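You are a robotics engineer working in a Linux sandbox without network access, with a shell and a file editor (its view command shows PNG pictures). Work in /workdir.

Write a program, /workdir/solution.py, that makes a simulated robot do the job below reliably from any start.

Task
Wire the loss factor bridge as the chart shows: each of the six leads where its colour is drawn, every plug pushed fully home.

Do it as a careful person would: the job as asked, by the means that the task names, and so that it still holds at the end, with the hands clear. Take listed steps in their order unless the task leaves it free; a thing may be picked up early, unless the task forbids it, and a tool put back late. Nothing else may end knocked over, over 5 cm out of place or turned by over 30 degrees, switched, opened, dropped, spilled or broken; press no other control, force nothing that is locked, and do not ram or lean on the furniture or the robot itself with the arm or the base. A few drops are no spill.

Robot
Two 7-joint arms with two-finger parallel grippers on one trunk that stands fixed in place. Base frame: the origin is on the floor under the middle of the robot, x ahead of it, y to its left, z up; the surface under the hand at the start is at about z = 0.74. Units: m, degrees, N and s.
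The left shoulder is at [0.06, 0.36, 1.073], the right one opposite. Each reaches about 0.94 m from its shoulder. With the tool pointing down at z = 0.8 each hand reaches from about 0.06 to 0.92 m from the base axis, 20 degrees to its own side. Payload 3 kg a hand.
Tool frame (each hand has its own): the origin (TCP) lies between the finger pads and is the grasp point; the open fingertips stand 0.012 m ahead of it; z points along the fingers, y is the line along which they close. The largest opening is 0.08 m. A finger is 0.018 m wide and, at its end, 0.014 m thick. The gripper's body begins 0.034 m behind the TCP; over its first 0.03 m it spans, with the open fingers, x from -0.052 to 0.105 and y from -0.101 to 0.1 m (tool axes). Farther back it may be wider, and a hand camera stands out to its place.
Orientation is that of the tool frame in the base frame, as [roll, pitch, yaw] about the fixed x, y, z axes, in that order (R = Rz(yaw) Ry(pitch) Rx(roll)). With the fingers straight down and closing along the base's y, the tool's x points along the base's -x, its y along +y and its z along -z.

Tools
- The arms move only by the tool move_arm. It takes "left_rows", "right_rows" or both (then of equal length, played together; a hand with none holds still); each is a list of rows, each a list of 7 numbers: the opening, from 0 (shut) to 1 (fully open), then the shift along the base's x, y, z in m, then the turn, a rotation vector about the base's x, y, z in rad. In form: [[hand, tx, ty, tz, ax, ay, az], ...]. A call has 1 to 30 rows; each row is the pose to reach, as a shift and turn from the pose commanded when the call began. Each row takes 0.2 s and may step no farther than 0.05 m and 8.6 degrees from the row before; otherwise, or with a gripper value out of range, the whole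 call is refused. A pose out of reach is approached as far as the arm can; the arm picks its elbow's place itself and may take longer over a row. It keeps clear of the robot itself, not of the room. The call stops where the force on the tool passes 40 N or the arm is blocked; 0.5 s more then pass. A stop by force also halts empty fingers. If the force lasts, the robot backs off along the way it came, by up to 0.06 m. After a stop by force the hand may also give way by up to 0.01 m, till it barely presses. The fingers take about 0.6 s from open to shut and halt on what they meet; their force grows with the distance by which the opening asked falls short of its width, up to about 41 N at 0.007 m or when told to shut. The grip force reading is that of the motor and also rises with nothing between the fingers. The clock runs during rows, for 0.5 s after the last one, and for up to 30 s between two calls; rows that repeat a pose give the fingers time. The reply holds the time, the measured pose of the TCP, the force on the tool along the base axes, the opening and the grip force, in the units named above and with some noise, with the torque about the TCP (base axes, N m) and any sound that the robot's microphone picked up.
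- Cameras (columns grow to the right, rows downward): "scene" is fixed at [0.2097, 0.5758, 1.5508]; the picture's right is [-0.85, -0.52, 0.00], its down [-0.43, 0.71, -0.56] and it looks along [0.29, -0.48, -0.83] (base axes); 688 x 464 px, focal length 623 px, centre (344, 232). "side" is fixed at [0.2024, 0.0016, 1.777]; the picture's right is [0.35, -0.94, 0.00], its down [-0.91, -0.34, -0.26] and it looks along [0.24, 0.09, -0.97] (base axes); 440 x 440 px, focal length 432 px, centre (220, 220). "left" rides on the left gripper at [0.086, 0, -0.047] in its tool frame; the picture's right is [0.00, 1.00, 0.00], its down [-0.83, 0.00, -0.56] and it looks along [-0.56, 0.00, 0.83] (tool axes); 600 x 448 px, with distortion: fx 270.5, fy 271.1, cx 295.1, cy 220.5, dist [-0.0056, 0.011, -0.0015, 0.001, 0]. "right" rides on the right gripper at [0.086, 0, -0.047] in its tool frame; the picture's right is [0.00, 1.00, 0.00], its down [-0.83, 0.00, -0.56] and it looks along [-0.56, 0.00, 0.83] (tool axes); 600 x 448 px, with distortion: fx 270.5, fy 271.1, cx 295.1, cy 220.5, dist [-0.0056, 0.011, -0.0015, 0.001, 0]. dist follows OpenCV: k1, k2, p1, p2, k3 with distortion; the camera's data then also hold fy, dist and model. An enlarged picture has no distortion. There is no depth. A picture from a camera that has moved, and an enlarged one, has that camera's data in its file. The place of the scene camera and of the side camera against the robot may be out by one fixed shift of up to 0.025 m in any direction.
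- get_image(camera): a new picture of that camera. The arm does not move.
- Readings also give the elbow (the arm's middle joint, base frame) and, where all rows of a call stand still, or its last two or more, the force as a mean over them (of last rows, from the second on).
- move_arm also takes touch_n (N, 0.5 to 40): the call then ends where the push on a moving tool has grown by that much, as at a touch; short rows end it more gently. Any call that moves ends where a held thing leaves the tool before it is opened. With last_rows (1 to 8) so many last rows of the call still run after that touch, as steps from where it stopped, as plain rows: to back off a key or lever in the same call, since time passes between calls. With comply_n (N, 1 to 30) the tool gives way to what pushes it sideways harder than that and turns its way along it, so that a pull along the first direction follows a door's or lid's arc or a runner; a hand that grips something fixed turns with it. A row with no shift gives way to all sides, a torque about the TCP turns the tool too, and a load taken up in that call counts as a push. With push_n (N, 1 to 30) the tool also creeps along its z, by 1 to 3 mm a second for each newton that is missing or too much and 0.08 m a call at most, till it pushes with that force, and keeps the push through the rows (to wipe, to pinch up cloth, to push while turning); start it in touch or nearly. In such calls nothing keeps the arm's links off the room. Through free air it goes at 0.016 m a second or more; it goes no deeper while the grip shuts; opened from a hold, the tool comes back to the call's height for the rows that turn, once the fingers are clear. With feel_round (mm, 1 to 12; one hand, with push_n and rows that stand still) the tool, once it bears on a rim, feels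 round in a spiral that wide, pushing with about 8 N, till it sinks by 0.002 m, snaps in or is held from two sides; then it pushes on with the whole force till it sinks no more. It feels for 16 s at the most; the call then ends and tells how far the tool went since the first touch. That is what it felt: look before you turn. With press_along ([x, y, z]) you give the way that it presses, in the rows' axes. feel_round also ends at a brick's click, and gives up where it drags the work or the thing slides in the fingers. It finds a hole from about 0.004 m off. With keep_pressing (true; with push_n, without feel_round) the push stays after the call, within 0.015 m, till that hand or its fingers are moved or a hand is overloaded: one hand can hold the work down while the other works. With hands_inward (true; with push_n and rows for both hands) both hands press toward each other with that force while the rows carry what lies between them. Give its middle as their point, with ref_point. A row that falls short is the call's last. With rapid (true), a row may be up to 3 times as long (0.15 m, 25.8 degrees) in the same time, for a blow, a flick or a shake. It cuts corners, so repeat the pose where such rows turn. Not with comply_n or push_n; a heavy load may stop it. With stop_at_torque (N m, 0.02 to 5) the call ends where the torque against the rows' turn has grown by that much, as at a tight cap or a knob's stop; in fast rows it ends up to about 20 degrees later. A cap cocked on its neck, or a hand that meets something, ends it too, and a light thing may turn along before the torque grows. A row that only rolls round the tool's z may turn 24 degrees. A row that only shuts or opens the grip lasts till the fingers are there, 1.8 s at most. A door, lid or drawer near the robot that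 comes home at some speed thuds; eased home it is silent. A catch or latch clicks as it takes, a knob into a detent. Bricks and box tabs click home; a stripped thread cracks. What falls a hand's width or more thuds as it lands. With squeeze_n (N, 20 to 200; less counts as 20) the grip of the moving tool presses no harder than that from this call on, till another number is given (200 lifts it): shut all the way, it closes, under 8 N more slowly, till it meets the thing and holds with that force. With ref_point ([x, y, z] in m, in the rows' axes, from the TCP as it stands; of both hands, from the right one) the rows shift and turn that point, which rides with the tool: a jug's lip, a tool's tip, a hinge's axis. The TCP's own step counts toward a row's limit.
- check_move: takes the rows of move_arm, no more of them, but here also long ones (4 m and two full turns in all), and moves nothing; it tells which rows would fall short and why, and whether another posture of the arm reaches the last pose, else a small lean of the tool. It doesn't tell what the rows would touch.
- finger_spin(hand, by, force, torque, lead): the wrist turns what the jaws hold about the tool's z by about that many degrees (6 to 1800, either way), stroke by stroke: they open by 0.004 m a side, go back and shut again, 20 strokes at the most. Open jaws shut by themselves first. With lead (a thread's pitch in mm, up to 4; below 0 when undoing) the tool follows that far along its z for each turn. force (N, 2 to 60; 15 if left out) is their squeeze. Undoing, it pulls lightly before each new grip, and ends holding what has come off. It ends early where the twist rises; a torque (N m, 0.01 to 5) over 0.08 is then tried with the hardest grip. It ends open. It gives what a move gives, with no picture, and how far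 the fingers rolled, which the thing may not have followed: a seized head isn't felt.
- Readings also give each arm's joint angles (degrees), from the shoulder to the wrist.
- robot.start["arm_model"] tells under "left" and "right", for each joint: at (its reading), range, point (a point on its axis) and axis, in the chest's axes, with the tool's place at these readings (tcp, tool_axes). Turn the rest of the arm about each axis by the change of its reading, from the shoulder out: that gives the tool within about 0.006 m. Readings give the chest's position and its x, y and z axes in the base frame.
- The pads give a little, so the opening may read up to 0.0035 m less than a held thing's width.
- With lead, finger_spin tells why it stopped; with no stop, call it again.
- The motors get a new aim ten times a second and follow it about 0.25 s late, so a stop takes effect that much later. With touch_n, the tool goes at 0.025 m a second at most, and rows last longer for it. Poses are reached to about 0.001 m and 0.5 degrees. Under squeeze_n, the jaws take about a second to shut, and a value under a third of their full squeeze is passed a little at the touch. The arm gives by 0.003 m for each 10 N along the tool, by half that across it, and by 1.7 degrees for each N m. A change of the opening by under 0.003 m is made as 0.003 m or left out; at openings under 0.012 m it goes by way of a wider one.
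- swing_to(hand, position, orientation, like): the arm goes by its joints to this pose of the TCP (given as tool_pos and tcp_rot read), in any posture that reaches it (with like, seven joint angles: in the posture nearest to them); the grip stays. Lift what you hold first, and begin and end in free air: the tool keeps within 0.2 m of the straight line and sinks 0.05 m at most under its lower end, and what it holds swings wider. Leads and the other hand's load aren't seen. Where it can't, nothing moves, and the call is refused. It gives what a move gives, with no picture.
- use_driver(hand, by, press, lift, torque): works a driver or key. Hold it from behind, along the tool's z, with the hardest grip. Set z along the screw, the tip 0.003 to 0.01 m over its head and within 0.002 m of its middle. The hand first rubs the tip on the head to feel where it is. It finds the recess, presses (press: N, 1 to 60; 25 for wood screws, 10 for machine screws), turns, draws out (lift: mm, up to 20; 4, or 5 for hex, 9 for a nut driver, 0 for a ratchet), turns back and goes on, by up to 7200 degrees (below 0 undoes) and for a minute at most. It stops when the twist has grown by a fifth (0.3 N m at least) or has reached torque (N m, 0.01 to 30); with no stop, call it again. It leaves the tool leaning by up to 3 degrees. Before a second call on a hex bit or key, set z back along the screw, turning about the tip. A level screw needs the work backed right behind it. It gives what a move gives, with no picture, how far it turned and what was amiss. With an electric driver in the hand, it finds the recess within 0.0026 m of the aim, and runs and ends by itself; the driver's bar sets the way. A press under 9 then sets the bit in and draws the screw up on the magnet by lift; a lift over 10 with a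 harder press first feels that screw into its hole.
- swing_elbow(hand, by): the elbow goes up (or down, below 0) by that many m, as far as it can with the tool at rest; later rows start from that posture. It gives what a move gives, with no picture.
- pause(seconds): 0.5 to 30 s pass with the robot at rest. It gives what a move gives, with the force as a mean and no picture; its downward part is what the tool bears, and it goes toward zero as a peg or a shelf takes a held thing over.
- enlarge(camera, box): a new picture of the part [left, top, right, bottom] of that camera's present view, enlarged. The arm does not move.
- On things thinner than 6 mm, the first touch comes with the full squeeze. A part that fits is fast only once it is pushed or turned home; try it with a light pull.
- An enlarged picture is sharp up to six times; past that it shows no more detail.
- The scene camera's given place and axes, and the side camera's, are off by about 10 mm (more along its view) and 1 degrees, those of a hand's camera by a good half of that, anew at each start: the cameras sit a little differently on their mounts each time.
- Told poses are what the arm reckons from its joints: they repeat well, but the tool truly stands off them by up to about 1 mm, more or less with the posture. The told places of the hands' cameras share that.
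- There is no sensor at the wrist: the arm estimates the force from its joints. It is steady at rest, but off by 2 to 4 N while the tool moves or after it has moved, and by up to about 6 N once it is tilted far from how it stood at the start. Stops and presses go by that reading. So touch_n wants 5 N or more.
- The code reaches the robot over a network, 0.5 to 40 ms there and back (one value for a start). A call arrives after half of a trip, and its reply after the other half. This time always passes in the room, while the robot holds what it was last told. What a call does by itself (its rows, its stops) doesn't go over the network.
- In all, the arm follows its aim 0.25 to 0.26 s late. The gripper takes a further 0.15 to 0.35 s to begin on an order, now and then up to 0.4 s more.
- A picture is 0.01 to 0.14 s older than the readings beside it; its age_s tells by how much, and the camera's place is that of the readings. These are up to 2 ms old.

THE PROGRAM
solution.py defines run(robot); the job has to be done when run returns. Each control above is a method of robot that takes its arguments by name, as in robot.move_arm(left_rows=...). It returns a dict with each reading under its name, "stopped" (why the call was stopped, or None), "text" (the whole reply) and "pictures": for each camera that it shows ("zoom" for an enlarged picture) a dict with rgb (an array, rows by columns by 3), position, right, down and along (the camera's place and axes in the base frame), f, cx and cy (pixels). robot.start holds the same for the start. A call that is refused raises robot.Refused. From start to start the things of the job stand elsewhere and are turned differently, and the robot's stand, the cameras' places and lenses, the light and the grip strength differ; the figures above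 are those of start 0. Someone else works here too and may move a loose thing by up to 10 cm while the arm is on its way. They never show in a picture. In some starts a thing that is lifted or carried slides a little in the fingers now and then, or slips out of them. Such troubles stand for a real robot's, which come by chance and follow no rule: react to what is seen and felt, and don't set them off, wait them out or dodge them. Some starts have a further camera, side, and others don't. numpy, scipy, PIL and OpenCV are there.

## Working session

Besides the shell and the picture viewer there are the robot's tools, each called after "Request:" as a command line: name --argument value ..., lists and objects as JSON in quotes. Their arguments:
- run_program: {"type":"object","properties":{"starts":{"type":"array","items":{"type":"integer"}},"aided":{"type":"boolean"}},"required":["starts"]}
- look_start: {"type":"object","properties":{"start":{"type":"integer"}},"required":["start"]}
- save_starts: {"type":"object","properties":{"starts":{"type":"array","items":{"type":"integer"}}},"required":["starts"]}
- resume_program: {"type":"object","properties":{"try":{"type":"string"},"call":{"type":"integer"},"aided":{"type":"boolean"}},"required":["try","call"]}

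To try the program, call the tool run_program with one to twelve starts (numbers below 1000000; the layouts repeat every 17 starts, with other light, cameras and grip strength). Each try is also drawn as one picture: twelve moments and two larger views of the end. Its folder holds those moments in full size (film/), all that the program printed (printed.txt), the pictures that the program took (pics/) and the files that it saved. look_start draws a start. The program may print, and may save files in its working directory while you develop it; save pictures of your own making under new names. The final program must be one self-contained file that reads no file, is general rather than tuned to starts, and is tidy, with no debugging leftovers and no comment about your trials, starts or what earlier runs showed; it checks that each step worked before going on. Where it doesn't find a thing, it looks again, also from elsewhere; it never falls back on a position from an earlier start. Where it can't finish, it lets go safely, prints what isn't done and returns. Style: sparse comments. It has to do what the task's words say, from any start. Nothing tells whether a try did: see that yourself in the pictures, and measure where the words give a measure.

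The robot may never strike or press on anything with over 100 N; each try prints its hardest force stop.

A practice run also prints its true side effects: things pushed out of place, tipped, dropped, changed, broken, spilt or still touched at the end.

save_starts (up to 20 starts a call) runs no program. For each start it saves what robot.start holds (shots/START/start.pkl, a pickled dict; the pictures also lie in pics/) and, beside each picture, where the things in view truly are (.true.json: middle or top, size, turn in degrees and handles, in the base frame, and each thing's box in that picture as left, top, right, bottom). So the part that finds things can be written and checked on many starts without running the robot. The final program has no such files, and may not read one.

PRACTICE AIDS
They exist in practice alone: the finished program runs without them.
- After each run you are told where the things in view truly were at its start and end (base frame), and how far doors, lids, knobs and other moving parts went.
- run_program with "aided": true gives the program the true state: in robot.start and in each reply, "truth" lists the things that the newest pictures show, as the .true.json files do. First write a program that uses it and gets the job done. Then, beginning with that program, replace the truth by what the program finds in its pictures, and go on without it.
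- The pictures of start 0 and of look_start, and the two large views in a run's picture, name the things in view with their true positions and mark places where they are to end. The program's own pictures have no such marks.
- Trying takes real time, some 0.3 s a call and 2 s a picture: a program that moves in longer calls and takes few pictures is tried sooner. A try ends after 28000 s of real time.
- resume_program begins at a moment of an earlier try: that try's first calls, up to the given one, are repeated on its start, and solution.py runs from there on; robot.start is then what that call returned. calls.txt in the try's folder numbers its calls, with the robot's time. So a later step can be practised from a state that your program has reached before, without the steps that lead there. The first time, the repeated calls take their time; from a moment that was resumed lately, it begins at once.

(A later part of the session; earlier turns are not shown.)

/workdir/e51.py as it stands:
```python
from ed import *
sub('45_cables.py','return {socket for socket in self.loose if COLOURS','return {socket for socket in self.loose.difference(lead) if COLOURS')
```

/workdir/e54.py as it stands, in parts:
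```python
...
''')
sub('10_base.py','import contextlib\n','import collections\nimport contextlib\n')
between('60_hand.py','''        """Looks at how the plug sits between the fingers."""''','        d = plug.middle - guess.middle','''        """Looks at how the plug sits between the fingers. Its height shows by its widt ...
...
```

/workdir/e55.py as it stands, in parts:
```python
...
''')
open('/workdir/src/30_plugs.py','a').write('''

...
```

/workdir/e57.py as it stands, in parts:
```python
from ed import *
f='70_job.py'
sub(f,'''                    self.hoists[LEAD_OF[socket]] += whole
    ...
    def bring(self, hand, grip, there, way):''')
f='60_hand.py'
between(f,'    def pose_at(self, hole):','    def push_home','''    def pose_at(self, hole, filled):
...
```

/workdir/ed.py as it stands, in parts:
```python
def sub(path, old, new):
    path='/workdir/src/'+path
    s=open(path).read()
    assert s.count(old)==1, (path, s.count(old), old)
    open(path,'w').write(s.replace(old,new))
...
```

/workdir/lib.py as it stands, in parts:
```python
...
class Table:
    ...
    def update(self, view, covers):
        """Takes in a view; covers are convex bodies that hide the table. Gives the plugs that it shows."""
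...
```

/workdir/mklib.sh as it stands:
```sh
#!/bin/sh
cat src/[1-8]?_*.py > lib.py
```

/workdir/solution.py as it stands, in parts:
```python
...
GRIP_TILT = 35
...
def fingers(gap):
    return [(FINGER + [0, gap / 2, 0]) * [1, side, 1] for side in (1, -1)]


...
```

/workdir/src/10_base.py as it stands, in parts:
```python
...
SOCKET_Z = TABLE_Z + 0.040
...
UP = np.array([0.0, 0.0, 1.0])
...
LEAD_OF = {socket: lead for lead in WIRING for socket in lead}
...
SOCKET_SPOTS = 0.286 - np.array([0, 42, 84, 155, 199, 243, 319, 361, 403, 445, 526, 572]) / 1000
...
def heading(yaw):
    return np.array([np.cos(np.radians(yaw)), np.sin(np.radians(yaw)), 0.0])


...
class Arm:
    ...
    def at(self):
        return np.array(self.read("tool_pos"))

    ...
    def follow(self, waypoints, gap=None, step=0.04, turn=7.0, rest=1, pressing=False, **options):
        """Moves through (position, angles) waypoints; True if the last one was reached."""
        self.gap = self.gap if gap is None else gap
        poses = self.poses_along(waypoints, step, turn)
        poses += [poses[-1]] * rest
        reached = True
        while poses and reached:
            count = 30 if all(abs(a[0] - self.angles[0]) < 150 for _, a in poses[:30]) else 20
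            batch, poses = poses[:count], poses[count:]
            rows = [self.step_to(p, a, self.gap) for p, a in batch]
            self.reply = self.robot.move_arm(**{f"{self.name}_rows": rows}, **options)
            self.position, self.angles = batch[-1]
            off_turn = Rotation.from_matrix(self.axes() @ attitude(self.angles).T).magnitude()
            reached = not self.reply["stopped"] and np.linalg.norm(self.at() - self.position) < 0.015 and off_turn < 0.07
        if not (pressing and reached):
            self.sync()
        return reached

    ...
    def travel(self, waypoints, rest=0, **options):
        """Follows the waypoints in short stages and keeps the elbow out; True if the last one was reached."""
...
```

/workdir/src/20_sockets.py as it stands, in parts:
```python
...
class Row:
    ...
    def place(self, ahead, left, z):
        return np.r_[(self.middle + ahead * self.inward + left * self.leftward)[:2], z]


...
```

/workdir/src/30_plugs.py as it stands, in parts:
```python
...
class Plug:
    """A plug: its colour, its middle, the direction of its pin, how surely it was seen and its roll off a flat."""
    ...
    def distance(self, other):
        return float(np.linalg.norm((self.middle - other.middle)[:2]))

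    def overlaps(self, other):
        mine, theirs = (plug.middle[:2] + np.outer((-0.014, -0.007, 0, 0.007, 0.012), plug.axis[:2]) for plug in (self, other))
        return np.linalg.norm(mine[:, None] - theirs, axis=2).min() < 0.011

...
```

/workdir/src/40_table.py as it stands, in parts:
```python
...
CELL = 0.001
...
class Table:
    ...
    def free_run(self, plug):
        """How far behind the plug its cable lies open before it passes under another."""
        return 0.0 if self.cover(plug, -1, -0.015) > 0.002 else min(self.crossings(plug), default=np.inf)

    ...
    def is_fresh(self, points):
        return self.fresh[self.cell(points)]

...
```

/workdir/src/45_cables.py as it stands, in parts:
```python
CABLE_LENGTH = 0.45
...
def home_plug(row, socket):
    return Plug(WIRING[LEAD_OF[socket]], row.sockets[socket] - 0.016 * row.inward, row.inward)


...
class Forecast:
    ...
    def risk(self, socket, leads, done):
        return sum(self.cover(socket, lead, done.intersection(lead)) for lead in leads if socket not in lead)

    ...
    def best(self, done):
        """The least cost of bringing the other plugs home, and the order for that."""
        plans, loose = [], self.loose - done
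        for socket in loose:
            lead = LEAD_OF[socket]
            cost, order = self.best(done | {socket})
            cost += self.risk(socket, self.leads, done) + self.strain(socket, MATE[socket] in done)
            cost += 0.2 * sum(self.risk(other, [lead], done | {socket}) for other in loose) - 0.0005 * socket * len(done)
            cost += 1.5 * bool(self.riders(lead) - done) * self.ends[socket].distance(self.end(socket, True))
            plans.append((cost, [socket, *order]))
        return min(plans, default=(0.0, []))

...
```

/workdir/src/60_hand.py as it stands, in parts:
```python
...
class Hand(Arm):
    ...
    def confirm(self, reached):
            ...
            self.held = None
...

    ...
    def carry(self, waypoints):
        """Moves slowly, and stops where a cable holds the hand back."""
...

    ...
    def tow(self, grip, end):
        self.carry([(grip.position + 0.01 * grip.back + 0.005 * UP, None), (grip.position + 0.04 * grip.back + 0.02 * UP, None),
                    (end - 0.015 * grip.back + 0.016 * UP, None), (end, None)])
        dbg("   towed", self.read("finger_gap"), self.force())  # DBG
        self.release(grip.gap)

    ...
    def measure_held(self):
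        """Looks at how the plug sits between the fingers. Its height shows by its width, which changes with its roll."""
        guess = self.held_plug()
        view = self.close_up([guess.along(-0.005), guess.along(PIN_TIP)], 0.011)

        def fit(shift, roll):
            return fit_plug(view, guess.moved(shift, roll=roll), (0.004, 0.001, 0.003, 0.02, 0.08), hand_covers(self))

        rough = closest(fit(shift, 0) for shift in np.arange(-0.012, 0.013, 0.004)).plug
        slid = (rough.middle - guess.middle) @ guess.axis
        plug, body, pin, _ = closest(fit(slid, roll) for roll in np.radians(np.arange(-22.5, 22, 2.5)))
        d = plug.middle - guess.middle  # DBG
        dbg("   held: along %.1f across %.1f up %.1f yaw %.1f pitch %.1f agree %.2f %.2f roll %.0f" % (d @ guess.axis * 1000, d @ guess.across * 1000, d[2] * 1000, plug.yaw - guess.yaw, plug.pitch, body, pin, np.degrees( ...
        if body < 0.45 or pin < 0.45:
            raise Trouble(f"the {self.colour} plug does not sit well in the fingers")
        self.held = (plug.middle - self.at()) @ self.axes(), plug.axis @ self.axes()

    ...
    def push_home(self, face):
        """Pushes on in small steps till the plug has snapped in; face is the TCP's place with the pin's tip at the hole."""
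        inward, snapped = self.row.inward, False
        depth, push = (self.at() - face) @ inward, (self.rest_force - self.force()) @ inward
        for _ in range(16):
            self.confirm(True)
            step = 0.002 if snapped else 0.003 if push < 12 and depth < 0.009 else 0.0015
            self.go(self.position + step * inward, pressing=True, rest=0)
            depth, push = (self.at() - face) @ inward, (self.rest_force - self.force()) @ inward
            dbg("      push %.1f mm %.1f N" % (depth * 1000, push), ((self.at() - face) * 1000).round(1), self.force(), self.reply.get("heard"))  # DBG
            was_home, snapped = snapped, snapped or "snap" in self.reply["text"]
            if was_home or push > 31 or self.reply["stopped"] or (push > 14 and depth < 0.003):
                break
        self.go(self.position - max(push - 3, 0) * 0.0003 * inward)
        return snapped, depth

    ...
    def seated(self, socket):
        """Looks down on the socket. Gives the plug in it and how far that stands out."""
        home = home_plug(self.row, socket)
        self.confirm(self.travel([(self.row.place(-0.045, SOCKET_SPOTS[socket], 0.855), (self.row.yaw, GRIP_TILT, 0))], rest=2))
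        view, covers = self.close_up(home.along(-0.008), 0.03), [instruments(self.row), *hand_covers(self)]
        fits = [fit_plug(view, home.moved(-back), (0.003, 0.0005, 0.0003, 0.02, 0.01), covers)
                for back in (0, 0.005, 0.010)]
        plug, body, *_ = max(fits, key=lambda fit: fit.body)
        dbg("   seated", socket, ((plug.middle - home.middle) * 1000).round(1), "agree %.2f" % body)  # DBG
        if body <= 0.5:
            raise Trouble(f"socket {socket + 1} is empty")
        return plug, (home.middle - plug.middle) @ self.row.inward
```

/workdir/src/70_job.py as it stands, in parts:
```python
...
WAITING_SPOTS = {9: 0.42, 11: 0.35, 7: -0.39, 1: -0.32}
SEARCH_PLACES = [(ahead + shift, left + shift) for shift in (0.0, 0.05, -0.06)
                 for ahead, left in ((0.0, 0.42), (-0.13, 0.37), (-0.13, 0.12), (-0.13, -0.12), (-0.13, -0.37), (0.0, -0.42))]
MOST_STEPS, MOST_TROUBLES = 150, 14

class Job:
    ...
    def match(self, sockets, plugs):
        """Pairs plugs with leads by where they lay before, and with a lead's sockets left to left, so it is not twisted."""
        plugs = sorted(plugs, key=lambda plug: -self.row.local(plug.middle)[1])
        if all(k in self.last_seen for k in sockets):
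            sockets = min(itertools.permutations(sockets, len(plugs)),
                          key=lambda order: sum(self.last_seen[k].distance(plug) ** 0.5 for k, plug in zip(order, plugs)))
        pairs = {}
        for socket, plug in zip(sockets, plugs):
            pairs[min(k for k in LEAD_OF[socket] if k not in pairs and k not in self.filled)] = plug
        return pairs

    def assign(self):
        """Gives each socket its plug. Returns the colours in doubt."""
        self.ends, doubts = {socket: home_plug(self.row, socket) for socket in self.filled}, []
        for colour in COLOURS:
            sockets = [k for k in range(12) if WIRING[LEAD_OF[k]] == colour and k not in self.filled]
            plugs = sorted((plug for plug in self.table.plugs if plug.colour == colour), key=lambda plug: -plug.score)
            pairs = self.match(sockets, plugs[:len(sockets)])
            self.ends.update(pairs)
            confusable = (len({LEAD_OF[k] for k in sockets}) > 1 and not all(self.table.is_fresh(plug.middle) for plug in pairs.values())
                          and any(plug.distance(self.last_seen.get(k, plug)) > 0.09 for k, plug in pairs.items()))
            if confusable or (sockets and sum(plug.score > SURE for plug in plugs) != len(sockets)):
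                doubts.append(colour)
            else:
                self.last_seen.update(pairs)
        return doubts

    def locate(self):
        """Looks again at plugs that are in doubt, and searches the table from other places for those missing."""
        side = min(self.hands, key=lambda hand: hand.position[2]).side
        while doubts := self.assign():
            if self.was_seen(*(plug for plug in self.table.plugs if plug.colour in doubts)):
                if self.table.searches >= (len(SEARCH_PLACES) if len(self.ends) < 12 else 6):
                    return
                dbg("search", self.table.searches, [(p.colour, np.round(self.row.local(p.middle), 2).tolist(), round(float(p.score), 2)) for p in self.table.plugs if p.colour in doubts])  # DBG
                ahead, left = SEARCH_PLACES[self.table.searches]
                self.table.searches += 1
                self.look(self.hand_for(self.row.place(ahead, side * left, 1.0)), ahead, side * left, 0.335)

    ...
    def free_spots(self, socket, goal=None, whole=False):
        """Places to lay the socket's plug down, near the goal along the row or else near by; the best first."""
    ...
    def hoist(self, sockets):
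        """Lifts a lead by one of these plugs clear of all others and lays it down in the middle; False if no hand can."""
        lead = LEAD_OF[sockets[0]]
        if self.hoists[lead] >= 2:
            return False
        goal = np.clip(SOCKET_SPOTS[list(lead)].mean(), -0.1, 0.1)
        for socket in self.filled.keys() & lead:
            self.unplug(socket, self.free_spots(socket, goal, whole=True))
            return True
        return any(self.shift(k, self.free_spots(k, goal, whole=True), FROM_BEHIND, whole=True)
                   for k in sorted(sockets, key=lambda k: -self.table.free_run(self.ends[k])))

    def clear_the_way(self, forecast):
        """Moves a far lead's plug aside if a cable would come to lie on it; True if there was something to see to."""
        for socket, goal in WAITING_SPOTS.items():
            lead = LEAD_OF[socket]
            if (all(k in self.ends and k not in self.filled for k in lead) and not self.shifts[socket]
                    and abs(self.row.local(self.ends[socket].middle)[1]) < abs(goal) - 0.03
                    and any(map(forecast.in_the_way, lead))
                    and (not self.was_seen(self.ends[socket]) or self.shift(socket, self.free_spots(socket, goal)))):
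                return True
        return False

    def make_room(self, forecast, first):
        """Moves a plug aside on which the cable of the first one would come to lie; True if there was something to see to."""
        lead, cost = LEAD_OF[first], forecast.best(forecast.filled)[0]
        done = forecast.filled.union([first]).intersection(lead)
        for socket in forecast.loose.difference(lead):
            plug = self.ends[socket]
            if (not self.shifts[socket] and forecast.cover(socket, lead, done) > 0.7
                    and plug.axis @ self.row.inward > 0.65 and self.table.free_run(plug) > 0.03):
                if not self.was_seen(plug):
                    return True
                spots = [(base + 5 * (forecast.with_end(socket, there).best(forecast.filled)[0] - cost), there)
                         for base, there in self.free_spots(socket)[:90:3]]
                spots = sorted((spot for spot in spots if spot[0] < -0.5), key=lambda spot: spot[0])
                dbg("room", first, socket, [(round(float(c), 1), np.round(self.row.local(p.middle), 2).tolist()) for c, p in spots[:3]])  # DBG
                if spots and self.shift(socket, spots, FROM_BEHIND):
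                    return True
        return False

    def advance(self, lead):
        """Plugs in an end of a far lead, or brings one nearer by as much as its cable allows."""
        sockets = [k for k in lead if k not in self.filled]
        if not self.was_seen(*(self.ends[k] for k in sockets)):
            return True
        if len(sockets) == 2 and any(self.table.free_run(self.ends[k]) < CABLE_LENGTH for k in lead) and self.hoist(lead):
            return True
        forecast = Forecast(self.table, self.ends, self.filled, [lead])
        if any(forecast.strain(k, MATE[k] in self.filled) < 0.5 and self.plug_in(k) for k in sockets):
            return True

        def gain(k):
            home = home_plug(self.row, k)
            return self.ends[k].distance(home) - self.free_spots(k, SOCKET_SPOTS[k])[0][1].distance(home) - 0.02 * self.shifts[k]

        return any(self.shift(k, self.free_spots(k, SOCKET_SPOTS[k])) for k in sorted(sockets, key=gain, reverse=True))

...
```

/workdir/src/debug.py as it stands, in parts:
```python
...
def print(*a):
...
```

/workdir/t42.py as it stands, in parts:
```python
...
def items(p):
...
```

View /workdir/v/a.png

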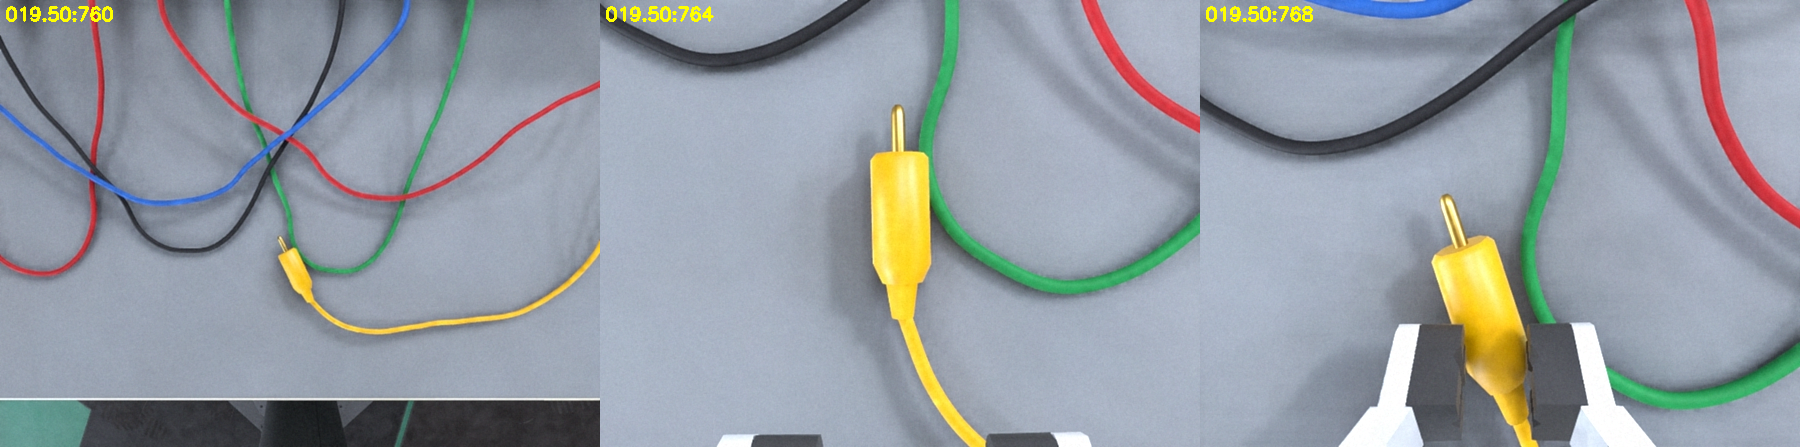

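```bash
cd /workdir && cat src/20_sockets.py src/40_table.py
```

```text
# Views of the sockets for the calibration: the hand's yaw, tilt and roll, the distance and the lift in the picture.
SIGHTING_POSES = ((150, -10, 0, 0.27, -12), (35, 45, 0, 0.24, 26), (0, 50, 20, 0.24, 24), (0, 50, -20, 0.24, 24),
                  (0, 35, 0, 0.19, 31))


class Row:
    """The row of instruments: where its middle socket line lies and which way the plugs go in."""

    def __init__(self, pose):
        self.pose = np.array(pose, float)
        self.middle = self.pose[:3]
        self.yaw = float(np.degrees(self.pose[3]))
        self.inward, self.leftward = heading(self.yaw), heading(self.yaw + 90)
        self.sockets = self.middle + np.outer(SOCKET_SPOTS, self.leftward)

    def local(self, points):
        """Distance beyond the socket faces and to the left of the middle."""
        d = np.asarray(points) - self.middle
        return d @ self.inward, d @ self.leftward

    def place(self, ahead, left, z):
        return np.r_[(self.middle + ahead * self.inward + left * self.leftward)[:2], z]


def disc(radius):
    return cv2.getStructuringElement(cv2.MORPH_ELLIPSE, (2 * radius + 1,) * 2)


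def socket_spots(view):
    """Round red, green or black spots on white panels, as (view, pixel, place at socket height, colour)."""
    rgb = cv2.GaussianBlur(view.rgb, (0, 0), 0.7).astype(np.float32)
    low, high = rgb.min(2), rgb.max(2)
    paper = cv2.morphologyEx(low, cv2.MORPH_CLOSE, np.ones((61, 61), np.uint8))
    ink = ((low < 0.55 * paper) | (low < 0.6 * high)).astype(np.uint8)
    found = []
    contours, tree = cv2.findContours(ink, cv2.RETR_CCOMP, cv2.CHAIN_APPROX_NONE)
    for contour, links in zip(contours, tree[0] if contours else []):
        area = cv2.contourArea(contour)
        if links[3] >= 0 or not 60 < area < 4000:
            continue
        blob = cv2.drawContours(np.zeros_like(ink), [contour], -1, 1, -1)
        blob = cv2.morphologyEx(blob, cv2.MORPH_OPEN, disc(int(0.25 * np.sqrt(area))))
        if blob.sum() < 0.5 * area:
            continue
        contour = max(cv2.findContours(blob, cv2.RETR_EXTERNAL, cv2.CHAIN_APPROX_NONE)[0], key=len)
        if len(contour) < 12:
            continue
        pixel, sizes, _ = cv2.fitEllipse(contour)
        place = view.on_level(pixel, SOCKET_Z)[0]
        width = np.sqrt(sizes[0] * sizes[1]) * view.depth(place) / view.focal[0]
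        roundness = cv2.contourArea(contour) / (np.pi * sizes[0] * sizes[1] / 4)
        if 0.014 < width < 0.028 and roundness > 0.93 and min(sizes) > 0.45 * max(sizes) and place[0] < 1.0:
            r, g, b = np.median(rgb[blob > 0], 0)
            found.append((view, pixel, place, "red" if r > 1.5 * g else "green" if g > 1.3 * r else "black"))
    return found


def match_row(spots):
    """Lays the row's pattern over the spots; gives the row and the (view, socket, pixel) sightings."""
    best = (0, None, [])
    places = np.array([spot[2] for spot in spots])
    fits = np.array([[spot[3] == colour for colour in SOCKET_COLOURS] for spot in spots])
    pairs = [(i, k) for i in range(len(spots)) for k in range(12) if fits[i, k]]
    for (i, k), (j, m) in itertools.product(pairs, pairs):
        if m < k + 4:
            continue
        leftward = (places[i] - places[j]) / (SOCKET_SPOTS[k] - SOCKET_SPOTS[m])
        if abs(np.linalg.norm(leftward) - 1) > 0.12 or leftward[1] < 0.6:
            continue
        middle = places[i] - SOCKET_SPOTS[k] * leftward
        misses = np.linalg.norm(places[:, None] - middle - np.outer(SOCKET_SPOTS, leftward), axis=2)
        hits = fits & (misses < 0.008)
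        if hits.any(0).sum() > best[0]:
            best = (hits.any(0).sum(), Row([*middle, np.radians(yaw_of(leftward) - 90)]),
                    [(spots[n][0], socket, spots[n][1]) for n, socket in zip(*np.nonzero(hits))])
    return best[1:] if best[0] >= 9 else (None, [])


def find_ring(view, guess, inward, reach):
    """The pixel of the bright ring round a socket's hole within reach of the guess, or None."""
    pitch = 0.00015
    if unit(guess - view.position) @ inward < 0.3 or not view.sees(guess, 8):
        return None
    across = np.cross(inward, UP)
    half, search = 30, int(reach / pitch)
    ticks = np.arange(-half - search, half + search + 1) * pitch
    patch = view.sample(guess + ticks[None, :, None] * across - ticks[:, None, None] * UP)
    radius = np.hypot(*np.meshgrid(*[np.arange(-half, half + 1) * pitch] * 2))
    ring = np.exp(-((radius - 0.0028) / 0.0004) ** 2) - 0.5 * (radius < 0.0023)
    score = cv2.matchTemplate(patch.min(2).astype(np.float32), ring.astype(np.float32), cv2.TM_CCOEFF_NORMED)
    _, best, _, (col, line) = cv2.minMaxLoc(score)
    if best < 0.6 or not (0 < col < 2 * search and 0 < line < 2 * search):
        return None
    place = guess + (col - search) * pitch * across - (line - search) * pitch * UP
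    return view.project(place) if view.sees(place, 6) else None


def ring_sightings(views, row, reach):
    found = [(view, k, find_ring(view, row.sockets[k], row.inward, reach)) for view in views for k in range(12)]
    return [sighting for sighting in found if sighting[2] is not None]


def adjust(arm, sightings):
    """Fits the arm's camera mount and its idea of the row to the sightings; gives the typical misfit."""
    views = list({id(view): view for view, _, _ in sightings}.values())
    groups = [(view, [k for v, k, _ in sightings if v is view], np.array([uv for v, _, uv in sightings if v is view]))
              for view in views]

    def misfits(x):
        sockets, parts = Row(x[6:]).sockets, []
        for view, numbers, pixels in groups:
            view.set_mount(x[:6])
            points = sockets[numbers]
            parts.append(((view.project(points) - pixels) * view.depth(points)[:, None] / view.focal).ravel())
        return np.concatenate(parts)

    def residuals(x):
        return np.r_[x[:3] / 0.015, x[3:6] / 0.01, (x[8] - SOCKET_Z) / 0.001, misfits(x) / 0.0006]

    x = least_squares(residuals, np.r_[arm.mount, arm.row.pose], loss="soft_l1", x_scale=0.001).x
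    arm.mount, arm.row = x[:6], Row(x[6:])
    return float(np.median(np.abs(misfits(x))))


def find_row(arm):
    """Looks at the instruments from the front, from several places if need be, until the row is found."""
    for x, y, z in ((0.44, 0.0, 0.96), (0.40, 0.12, 1.0), (0.48, -0.10, 0.98), (0.52, 0.2, 0.94)):
        arm.go((x, y * arm.side + 0.02, z), (180 * arm.side, -22, 0), rest=2)
        views = [arm.picture([left, 50, left + 300, 274]) for left in (0, 150, 300)]
        arm.row, sightings = match_row([spot for view in views for spot in socket_spots(view)])
        if arm.row:
            adjust(arm, sightings)
            return views
    raise Trouble("the sockets were not found")


def calibrate(arm, views):
    """Views the arm's near sockets from several sides to learn how its camera truly sits."""
    own = np.arange(0, 7) if arm.side > 0 else np.arange(5, 12)
    sightings = ring_sightings(views, arm.row, 0.008)
    for farther in (0.0, 0.03):
        for yaw, tilt, roll, distance, lift in SIGHTING_POSES:
            angles = (arm.row.yaw + yaw * arm.side, tilt, roll * arm.side)
            if arm.angles[0] * arm.side - yaw > 80:
                arm.take_posture()
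            arm.go(arm.aimed(arm.row.sockets[own].mean(0), distance + farther, angles, lift), angles, rest=2)
            views = views + [arm.close_up(arm.row.sockets[own], 0.015)]
            sightings += ring_sightings(views[-1:], arm.row, 0.018)
            if sightings:
                adjust(arm, sightings)
        for view in views:
            view.set_mount(arm.mount)
        sightings = ring_sightings(views, arm.row, 0.003)
        if len({id(view) for view, _, _ in sightings}) >= 5 and adjust(arm, sightings) < 0.0006:
            dbg(arm.name, len(sightings), round(adjust(arm, sightings)*1000, 2), np.degrees(arm.mount[:3]).round(2), (arm.mount[3:]*1000).round(1), arm.row.pose)  # DBG
            return
        dbg("!! calibration again")  # DBG
    raise Trouble(f"the {arm.name} camera could not be calibrated")


COLOURS = ("red", "green", "blue", "yellow", "black")
UNSEEN, BARE = -2, -1
CELL = 0.001
LYING_Z = TABLE_Z + PLUG_RADIUS
TABLE_AHEAD, TABLE_LEFT = (-0.35, 0.13), (-0.51, 0.495)
WINDOW = 128
SURE, UNSURE = 1.05, 0.8
PLUG_PLAN = block(np.arange(-0.026, 0.019, 0.004), (-0.009, -0.003, 0.003, 0.009), (0,))


def plug_stencils():
    """For 72 directions the spectra of a plug's body, of the strip round it and of its pin, in table cells."""
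    ticks = np.fft.fftfreq(WINDOW, 1 / WINDOW)
    ahead, left = np.meshgrid(ticks, ticks, indexing="ij")
    stencils = []
    for turn in np.radians(np.arange(0, 360, 5)):
        s = ahead * np.cos(turn) + left * np.sin(turn)
        t = np.abs(left * np.cos(turn) - ahead * np.sin(turn))
        body = (s < 15) & (s > -19) & (t < np.minimum(7.2, 15 + 0.55 * s))
        rim = ((s < 15) & (s > -19) & (t > 9.5) & (t < 12.5)) | ((s > 19) & (s < 28) & (t > 4) & (t < 9))
        rim |= (s < -24) & (s > -31) & (t > 6) & (t < 10)
        pin, beyond = (s > 19) & (s < 29) & (t < 1.7), (s > 32.5) & (s < 39) & (t < 2.5)
        sleeve = (s < -20) & (s > -35) & (t < 2.5)
        body, rim, pin, beyond, sleeve = (m / m.sum() for m in (body, rim, pin, beyond, sleeve))
        stencils.append((body, 0.25 * sleeve - 0.7 * rim, 0.4 * pin - 0.25 * beyond))
    return np.fft.rfft2(np.array(stencils))


def darkness(rgb, grey):
    """How much darker than the table round it each cell is, from 0 to 1; shadows beside darker things are left out."""
    bright = rgb.mean(2, dtype=np.float32)
    nearest = ndimage.distance_transform_edt(~grey[::4, ::4], return_distances=False, return_indices=True)
    ground = ndimage.percentile_filter(bright[::4, ::4][tuple(nearest)], 65, size=(9, 13))
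    ground = cv2.resize(cv2.GaussianBlur(ground, (0, 0), 1), bright.shape[::-1])
    dark = np.maximum(1 - bright / np.maximum(ground, 1), 0)
    return dark * np.clip(dark / (cv2.dilate(dark * grey, disc(5)) + 0.01) / 0.2 - 2.0, 0, 1)


def thick_parts(layer):
    return cv2.morphologyEx(layer, cv2.MORPH_OPEN, disc(4))


class Table:
    """A map from above of what lies on the table in front of the instruments, and the loose plugs on it."""

    def __init__(self, row):
        self.row = row
        ahead = np.arange(TABLE_AHEAD[1], TABLE_AHEAD[0], -CELL)
        left = np.arange(TABLE_LEFT[1], TABLE_LEFT[0], -CELL)
        self.grid = (row.place(0, 0, LYING_Z) + ahead[:, None, None] * row.inward
                     + left[None, :, None] * row.leftward)
        self.kind = np.full(self.grid.shape[:2], UNSEEN, np.int8)
        self.go_stale()
        self.plugs = []
        self.stencils = plug_stencils()

    def cell(self, points):
        ahead, left = self.row.local(points)
        lines, cols = np.round((TABLE_AHEAD[1] - ahead) / CELL), np.round((TABLE_LEFT[1] - left) / CELL)
        return (np.clip(lines, 0, self.kind.shape[0] - 1).astype(int),
                np.clip(cols, 0, self.kind.shape[1] - 1).astype(int))

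    def kinds(self, points):
        return self.kind[self.cell(points)]

    def cover(self, plug, start, end):
        """The length of another lead's cable that lies on a stretch of the plug."""
        steps = np.arange(-0.027, 0.0145, CELL)
        steps = steps[(steps >= start) & (steps <= end)]
        aside = np.arange(-0.005, 0.0051, CELL)
        kinds = self.kinds(plug.middle + steps[:, None, None] * plug.axis + aside[:, None] * plug.across)
        on_plug = np.abs(aside) < 0.0025 + 0.5 * np.maximum(steps[:, None] + 0.021, 0)
        return CELL * np.sum((on_plug & (kinds >= 0) & (kinds != COLOURS.index(plug.colour))).sum(1) >= 2)

    def trace(self, plug):
        """Points of the plug's cable, 5 mm apart, as far as the map shows it."""
        points, yaw, turns = [np.r_[plug.along(PLUG_TAIL)[:2], LYING_Z]], plug.yaw + 180, np.arange(-30, 31, 3)
        ray = block(np.arange(0.002, 0.021, 0.002), (-CELL, 0, CELL), (0,))
        while len(points) < 48:
            kinds = np.array([self.kinds(Plug(None, points[-1], heading(yaw + turn)).world(ray)) for turn in turns])
            own = np.mean(kinds == COLOURS.index(plug.colour), 1)
            best = np.argmax(own + 0.3 * np.mean((kinds != BARE) & (kinds < 4), 1) * (own < 1) - 0.004 * np.abs(turns))
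            if own[best] < 0.2:
                break
            yaw += turns[best]
            points.append(points[-1] + 0.005 * heading(yaw))
        return np.array(points)

    def lying_over(self, plug):
        """Cell by cell along the plug's cable, the kind of another lead that lies over it, or BARE."""
        course = self.trace(plug)
        steps = np.repeat(np.diff(course, axis=0), 5, axis=0) / 5
        strips = (course[0] + steps.cumsum(0))[:, None] + np.arange(-2, 3)[:, None] * np.cross(UP, steps)[:, None]
        kinds = np.sort(self.kinds(strips))
        return np.where(np.sum((kinds >= 0) & (kinds != COLOURS.index(plug.colour)), 1) >= 4, kinds[:, 2], BARE)

    def crossings(self, plug):
        """The distances behind the plug's tail at which another lead lies over its cable."""
        return CELL * np.flatnonzero(self.lying_over(plug) != BARE)

    def free_run(self, plug):
        """How far behind the plug its cable lies open before it passes under another."""
        return 0.0 if self.cover(plug, -1, -0.015) > 0.002 else min(self.crossings(plug), default=np.inf)

    def without(self, plug):
        """The map as it would be without the plug and the first stretch of its cable."""
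        course = np.stack(self.cell(np.vstack([plug.along(PIN_TIP), self.trace(plug)]))[::-1], 1)
        gone = cv2.polylines(np.zeros(self.kind.shape, np.uint8), [course.astype(np.int32)], False, 1, 22)
        return np.where((gone > 0) & (self.kind == COLOURS.index(plug.colour)), BARE, self.kind)

    def go_stale(self):
        self.fresh, self.searches, self.refuted = np.zeros(self.kind.shape, bool), 0, []

    def forget(self, plug):
        self.plugs = [other for other in self.plugs if other is not plug]

    def is_fresh(self, points):
        return self.fresh[self.cell(points)]

    def update(self, view, covers):
        """Takes in a view; covers are convex bodies that hide the table. Gives the plugs that it shows."""
        height = view.position[2] - LYING_Z
        aside = np.linalg.norm(self.grid[..., :2] - view.position[:2], axis=2)
        lines, cols = np.nonzero(aside < 0.8 * height)
        if len(lines) < 400:
            return []
        part = np.s_[lines.min():lines.max() + 1, cols.min():cols.max() + 1]
        grid = self.grid[part]
        in_frame = view.sees(grid) & (aside[part] < 0.8 * height)
        seen = in_frame & (view.sample(grid, shadow_of(view, covers, view.rgb.shape)) == 0)
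        if seen.sum() < 400:
            return []
        rgb = view.sample(grid, cv2.GaussianBlur(view.rgb, (0, 0), 0.35 * max(CELL * view.focal[0] / height, 1)))
        layers, vivid = colour_layers(rgb, np.median(rgb[seen], 0))
        dark = darkness(rgb, seen & (vivid < 0.2)) * (1 - vivid)
        layers["black"] = np.clip((dark - 0.2) / 0.22, 0, 1)
        stack = np.stack([layers[colour] * seen for colour in COLOURS]).astype(np.float32)
        self.kind[part][seen] = np.where((stack[:4].max(0) > 0.5) | (dark > 0.5), stack.argmax(0), BARE)[seen]
        shown = np.zeros(self.kind.shape, bool)
        shown[part] = seen
        self.fresh |= shown

        def is_shown(plug, share):
            return shown[self.cell(plug.world(PLUG_PLAN))].mean() >= share

        kept = [plug for plug in self.plugs if not is_shown(plug, 0.95)]
        found = [plug for plug in self.find_plugs(stack, seen, grid) if is_shown(plug, 0.95)
                 or (is_shown(plug, 0.8) and all(old.score < plug.score for old in kept if plug.overlaps(old)))]
        self.plugs = found + [old for old in kept if not any(map(old.overlaps, found))]
        self.debug = (rgb, stack, seen, part)  # DBG
        return found

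    def find_plugs(self, stack, seen, grid):
        pad, reach = WINDOW // 2, 12
        stack = np.pad(stack, ((0, 0), (pad, pad), (pad, pad)))
        unseen = np.pad(~seen, pad, constant_values=True)
        gold = cv2.dilate(stack[COLOURS.index("yellow")], disc(1))
        candidates = []
        for colour, own in zip(COLOURS, stack):
            others = stack[:4].sum(0) - own * (colour != "black")
            hidden = np.maximum(others - cv2.dilate(thick_parts(others), disc(2)), unseen)
            filled = cv2.morphologyEx(own, cv2.MORPH_CLOSE, disc(3))
            body = np.minimum(thick_parts(np.maximum(filled, hidden)), np.maximum((own + 2 * filled) / 3, 0.5 * hidden))
            layers = np.stack([body, own, np.maximum(gold, 0.4 * hidden)])
            thick = cv2.blur(np.minimum(body, filled), (13, 13))
            peaks = (thick > 0.45) & (thick >= cv2.dilate(thick, disc(9)))
            taken = np.zeros(own.shape, np.uint8)
            for line, col in np.argwhere(peaks[pad:-pad, pad:-pad]):
                if taken[line, col]:
                    continue
                cv2.circle(taken, (int(col), int(line)), 7, 1, -1)
                spectra = np.fft.rfft2(layers[:, line:line + WINDOW, col:col + WINDOW])
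                scores = np.fft.irfft2(np.einsum("tkij,kij->tij", self.stencils, spectra))
                scores = scores[:, pad - reach:pad + reach + 1, pad - reach:pad + reach + 1]
                turn, down, right = np.unravel_index(scores.argmax(), scores.shape)
                middle = grid[line, col] - CELL * ((down - reach) * self.row.inward + (right - reach) * self.row.leftward)
                candidates.append(Plug(colour, middle, heading(self.row.yaw + 5 * turn), scores.max()))
        plugs = []
        for plug in sorted(candidates, key=lambda candidate: -candidate.score):
            if plug.score > UNSURE and not any(map(plug.overlaps, plugs + self.refuted)):
                plugs.append(plug)
        self.candidates = plugs  # DBG
        return plugs
```

```bash
cd /workdir && cat > tidy.py <<'EOF'
import ast,re,collections
src=''.join(l for l in open('lib.py') if not l.rstrip().endswith('# DBG'))
t=ast.parse(src)
loads=collections.Counter(); stores=collections.defaultdict(list)
for n in ast.walk(t):
    if isinstance(n,ast.Name): (loads.update([n.id]) if isinstance(n.ctx,ast.Load) else stores[n.id].append(n.lineno))
    elif isinstance(n,ast.Attribute): (loads.update([n.attr]) if isinstance(n.ctx,ast.Load) else stores[n.attr].append(n.lineno))
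    elif isinstance(n,(ast.FunctionDef,ast.ClassDef)): stores[n.name].append(n.lineno)
    elif isinstance(n,ast.alias): stores[n.asname or n.name].append(0)
print('never read:',[k for k in stores if not loads[k] and not k.startswith('_')])
for f in ast.walk(t):
    if isinstance(f,ast.FunctionDef):
        ld={n.id for n in ast.walk(f) if isinstance(n,ast.Name) and isinstance(n.ctx,ast.Load)}
        st={n.id for n in ast.walk(f) if isinstance(n,ast.Name) and isinstance(n.ctx,ast.Store)}|{a.arg for a in f.args.args}
        u=st-ld-{'_','self'}
        if u: print('unused in',f.name,u)
L=src.split('\n'); print(len(L),'lines')
for i,l in enumerate(L,1):
    if len(l)>120: print(i,len(l),l.strip()[:70])
print([l.strip() for l in L if '#' in l])
EOF
./mklib.sh; python3 tidy.py
```

```text
never read: []
unused in socket_spots {'b'}
unused in pose_for {'side'}
1682 lines
190 121 reached = not self.reply["stopped"] and np.linalg.norm(self.at() - sel
482 127 mine, theirs = (plug.middle[:2] + np.outer((-0.014, -0.007, 0, 0.007, 
778 122 middle = grid[line, col] - CELL * ((down - reach) * self.row.inward + 
881 121 cost += 0.2 * sum(self.risk(other, [lead], done | {socket}) for other 
1107 128 self.carry([(grip.position + 0.01 * grip.back + 0.005 * UP, None), (gr
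1137 121 """Looks at how the plug sits between the fingers. Its height shows by
1186 124 """Pushes on in small steps till the plug has snapped in; face is the 
1239 128 self.confirm(self.travel([(self.row.place(-0.045, SOCKET_SPOTS[socket]
1253 126 for ahead, left in ((0.0, 0.42), (-0.13, 0.37), (-0.13, 0.12), (-0.13,
1316 124 """Pairs plugs with leads by where they lay before, and with a lead's 
1320 122 key=lambda order: sum(self.last_seen[k].distance(plug) ** 0.5 for k, p
1334 137 confusable = (len({LEAD_OF[k] for k in sockets}) > 1 and not all(self.
1540 122 """Lifts a lead by one of these plugs clear of all others and lays it 
1563 126 """Moves a plug aside on which the cable of the first one would come t
1584 122 if len(sockets) == 2 and any(self.table.free_run(self.ends[k]) < CABLE
1592 129 return self.ends[k].distance(home) - self.free_spots(k, SOCKET_SPOTS[k
['# The sockets from left to right: capacitor 0-2, source 3-5, bridge 6-9, specimen 10-11.', "# Views of the sockets for the calibration: the hand's yaw, tilt and roll, the distance and the lift in the picture.", "# A fitted plug, the shares of its body's and pin's rim that agree with the picture, and how closely they do.", 'sag = np.clip(self.position[2] - LYING_Z, 0, 0.005)  # a plug that rests on a cable sinks with it', "# Where along the row the far leads' plugs wait, clear of the other leads: the outer plug first.", 'plug.score = min(plug.score, UNSURE)  # a plug that is seen again gets a new entry']
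```

```bash
cd /workdir && cat > e58.py <<'EOF'
from ed import *
sub('10_base.py','''            reached = not self.reply["stopped"] and np.linalg.norm(self.at() - self.position) < 0.015 and off_turn < 0.07
''','''            off_place = np.linalg.norm(self.at() - self.position)
            reached = not self.reply["stopped"] and off_place < 0.015 and off_turn < 0.07
''')
sub('20_sockets.py','r, g, b = np.median(rgb[blob > 0], 0)','r, g, _ = np.median(rgb[blob > 0], 0)')
sub('30_plugs.py','''        mine, theirs = (plug.middle[:2] + np.outer((-0.014, -0.007, 0, 0.007, 0.012), plug.axis[:2]) for plug in (self, other))
''','''        steps = (-0.014, -0.007, 0, 0.007, 0.012)
        mine, theirs = (plug.middle[:2] + np.outer(steps, plug.axis[:2]) for plug in (self, other))
''')
sub('40_table.py','''                middle = grid[line, col] - CELL * ((down - reach) * self.row.inward + (right - reach) * self.row.leftward)
                candidates.append(Plug(colour, middle, heading(self.row.yaw + 5 * turn), scores.max()))
''','''                off = CELL * ((down - reach) * self.row.inward + (right - reach) * self.row.leftward)
                candidates.append(Plug(colour, grid[line, col] - off, heading(self.row.yaw + 5 * turn), scores.max()))
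''')
sub('45_cables.py','''            cost += 0.2 * sum(self.risk(other, [lead], done | {socket}) for other in loose) - 0.0005 * socket * len(done)
''','''            cost += 0.2 * sum(self.risk(other, [lead], done | {socket}) for other in loose)
            cost -= 0.0005 * socket * len(done)
''')
f='60_hand.py'
sub(f,'''        self.carry([(grip.position + 0.01 * grip.back + 0.005 * UP, None), (grip.position + 0.04 * grip.back + 0.02 * UP, None),
                    (end - 0.015 * grip.back + 0.016 * UP, None), (end, None)])
''','''        way = [grip.position + 0.01 * grip.back + 0.005 * UP, grip.position + 0.04 * grip.back + 0.02 * UP,
               end - 0.015 * grip.back + 0.016 * UP, end]
        self.carry([(position, None) for position in way])
''')
sub(f,'Looks at how the plug sits between the fingers. Its height shows by its width, which changes with its roll.','Looks at how the plug sits in the fingers. Its height shows by its width, which changes with its roll.')
sub(f,"Pushes on in small steps till the plug has snapped in; face is the TCP's place with the pin's tip at the hole.","Pushes in small steps till the plug snaps in; face is the TCP's place with the pin's tip at the hole.")
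sub(f,'''        self.confirm(self.travel([(self.row.place(-0.045, SOCKET_SPOTS[socket], 0.855), (self.row.yaw, GRIP_TILT, 0))], rest=2))
''','''        above = self.row.place(-0.045, SOCKET_SPOTS[socket], SOCKET_Z + 0.075)
        self.confirm(self.travel([(above, (self.row.yaw, GRIP_TILT, 0))], rest=2))
''')
f='70_job.py'
sub(f,'''SEARCH_PLACES = [(ahead + shift, left + shift) for shift in (0.0, 0.05, -0.06)
                 for ahead, left in ((0.0, 0.42), (-0.13, 0.37), (-0.13, 0.12), (-0.13, -0.12), (-0.13, -0.37), (0.0, -0.42))]
''','''SEARCH_ROUND = ((0.0, 0.42), (-0.13, 0.37), (-0.13, 0.12), (-0.13, -0.12), (-0.13, -0.37), (0.0, -0.42))
SEARCH_PLACES = [(ahead + shift, left + shift) for shift in (0.0, 0.05, -0.06) for ahead, left in SEARCH_ROUND]
''')
sub(f,'if self.table.searches >= (len(SEARCH_PLACES) if len(self.ends) < 12 else 6):','if self.table.searches >= len(SEARCH_PLACES if len(self.ends) < len(LEAD_OF) else SEARCH_ROUND):')
sub(f,"Pairs plugs with leads by where they lay before, and with a lead's sockets left to left, so it is not twisted.","Pairs plugs with leads by where they lay before, and with a lead's sockets left to left, untwisted.")
sub(f,'''            sockets = min(itertools.permutations(sockets, len(plugs)),
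                          key=lambda order: sum(self.last_seen[k].distance(plug) ** 0.5 for k, plug in zip(order, plugs)))
''','''            sockets = min(itertools.permutations(sockets, len(plugs)), key=lambda order: sum(
                self.last_seen[k].distance(plug) ** 0.5 for k, plug in zip(order, plugs)))
''')
sub(f,'''            confusable = (len({LEAD_OF[k] for k in sockets}) > 1 and not all(self.table.is_fresh(plug.middle) for plug in pairs.values())
                          and any(plug.distance(self.last_seen.get(k, plug)) > 0.09 for k, plug in pairs.items()))
''','''            confusable = (len({LEAD_OF[k] for k in sockets}) > 1
                          and not all(self.table.is_fresh(plug.middle) for plug in pairs.values())
                          and any(plug.distance(self.last_seen.get(k, plug)) > 0.09 for k, plug in pairs.items()))
''')
sub(f,'Lifts a lead by one of these plugs clear of all others and lays it down in the middle; False if no hand can.','Lifts a lead clear of all others by one of these plugs and lays it in the middle; False if no hand can.')
sub(f,'Moves a plug aside on which the cable of the first one would come to lie; True if there was something to see to.',"Moves a plug aside on which the first one's cable would come to lie; True if there was something to do.")
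sub(f,"Moves a far lead's plug aside if a cable would come to lie on it; True if there was something to see to.","Moves a far lead's plug aside if a cable would come to lie on it; True if there was something to do.")
sub(f,'''        if len(sockets) == 2 and any(self.table.free_run(self.ends[k]) < CABLE_LENGTH for k in lead) and self.hoist(lead):
''','''        overlaid = len(sockets) == 2 and any(self.table.free_run(self.ends[k]) < CABLE_LENGTH for k in lead)
        if overlaid and self.hoist(lead):
''')
sub(f,'''            home = home_plug(self.row, k)
            return self.ends[k].distance(home) - self.free_spots(k, SOCKET_SPOTS[k])[0][1].distance(home) - 0.02 * self.shifts[k]
''','''            home, there = home_plug(self.row, k), self.free_spots(k, SOCKET_SPOTS[k])[0][1]
            return self.ends[k].distance(home) - there.distance(home) - 0.02 * self.shifts[k]
''')
EOF
set -e; python3 e58.py; ./build.sh; ./mklib.sh; python3 tidy.py | cut -c1-200; grep -c _forced solution.py || true; rm -rf src_old5; cp -r src src_old5; df -h /workdir | tail -1
```

```text
never read: []
unused in pose_for {'side'}
1689 lines
['# The sockets from left to right: capacitor 0-2, source 3-5, bridge 6-9, specimen 10-11.', "# Views of the sockets for the calibration: the hand's yaw, tilt and roll, the distance and the lift in th
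0
/dev/vda        252G  6.4G   75G   8% /
```

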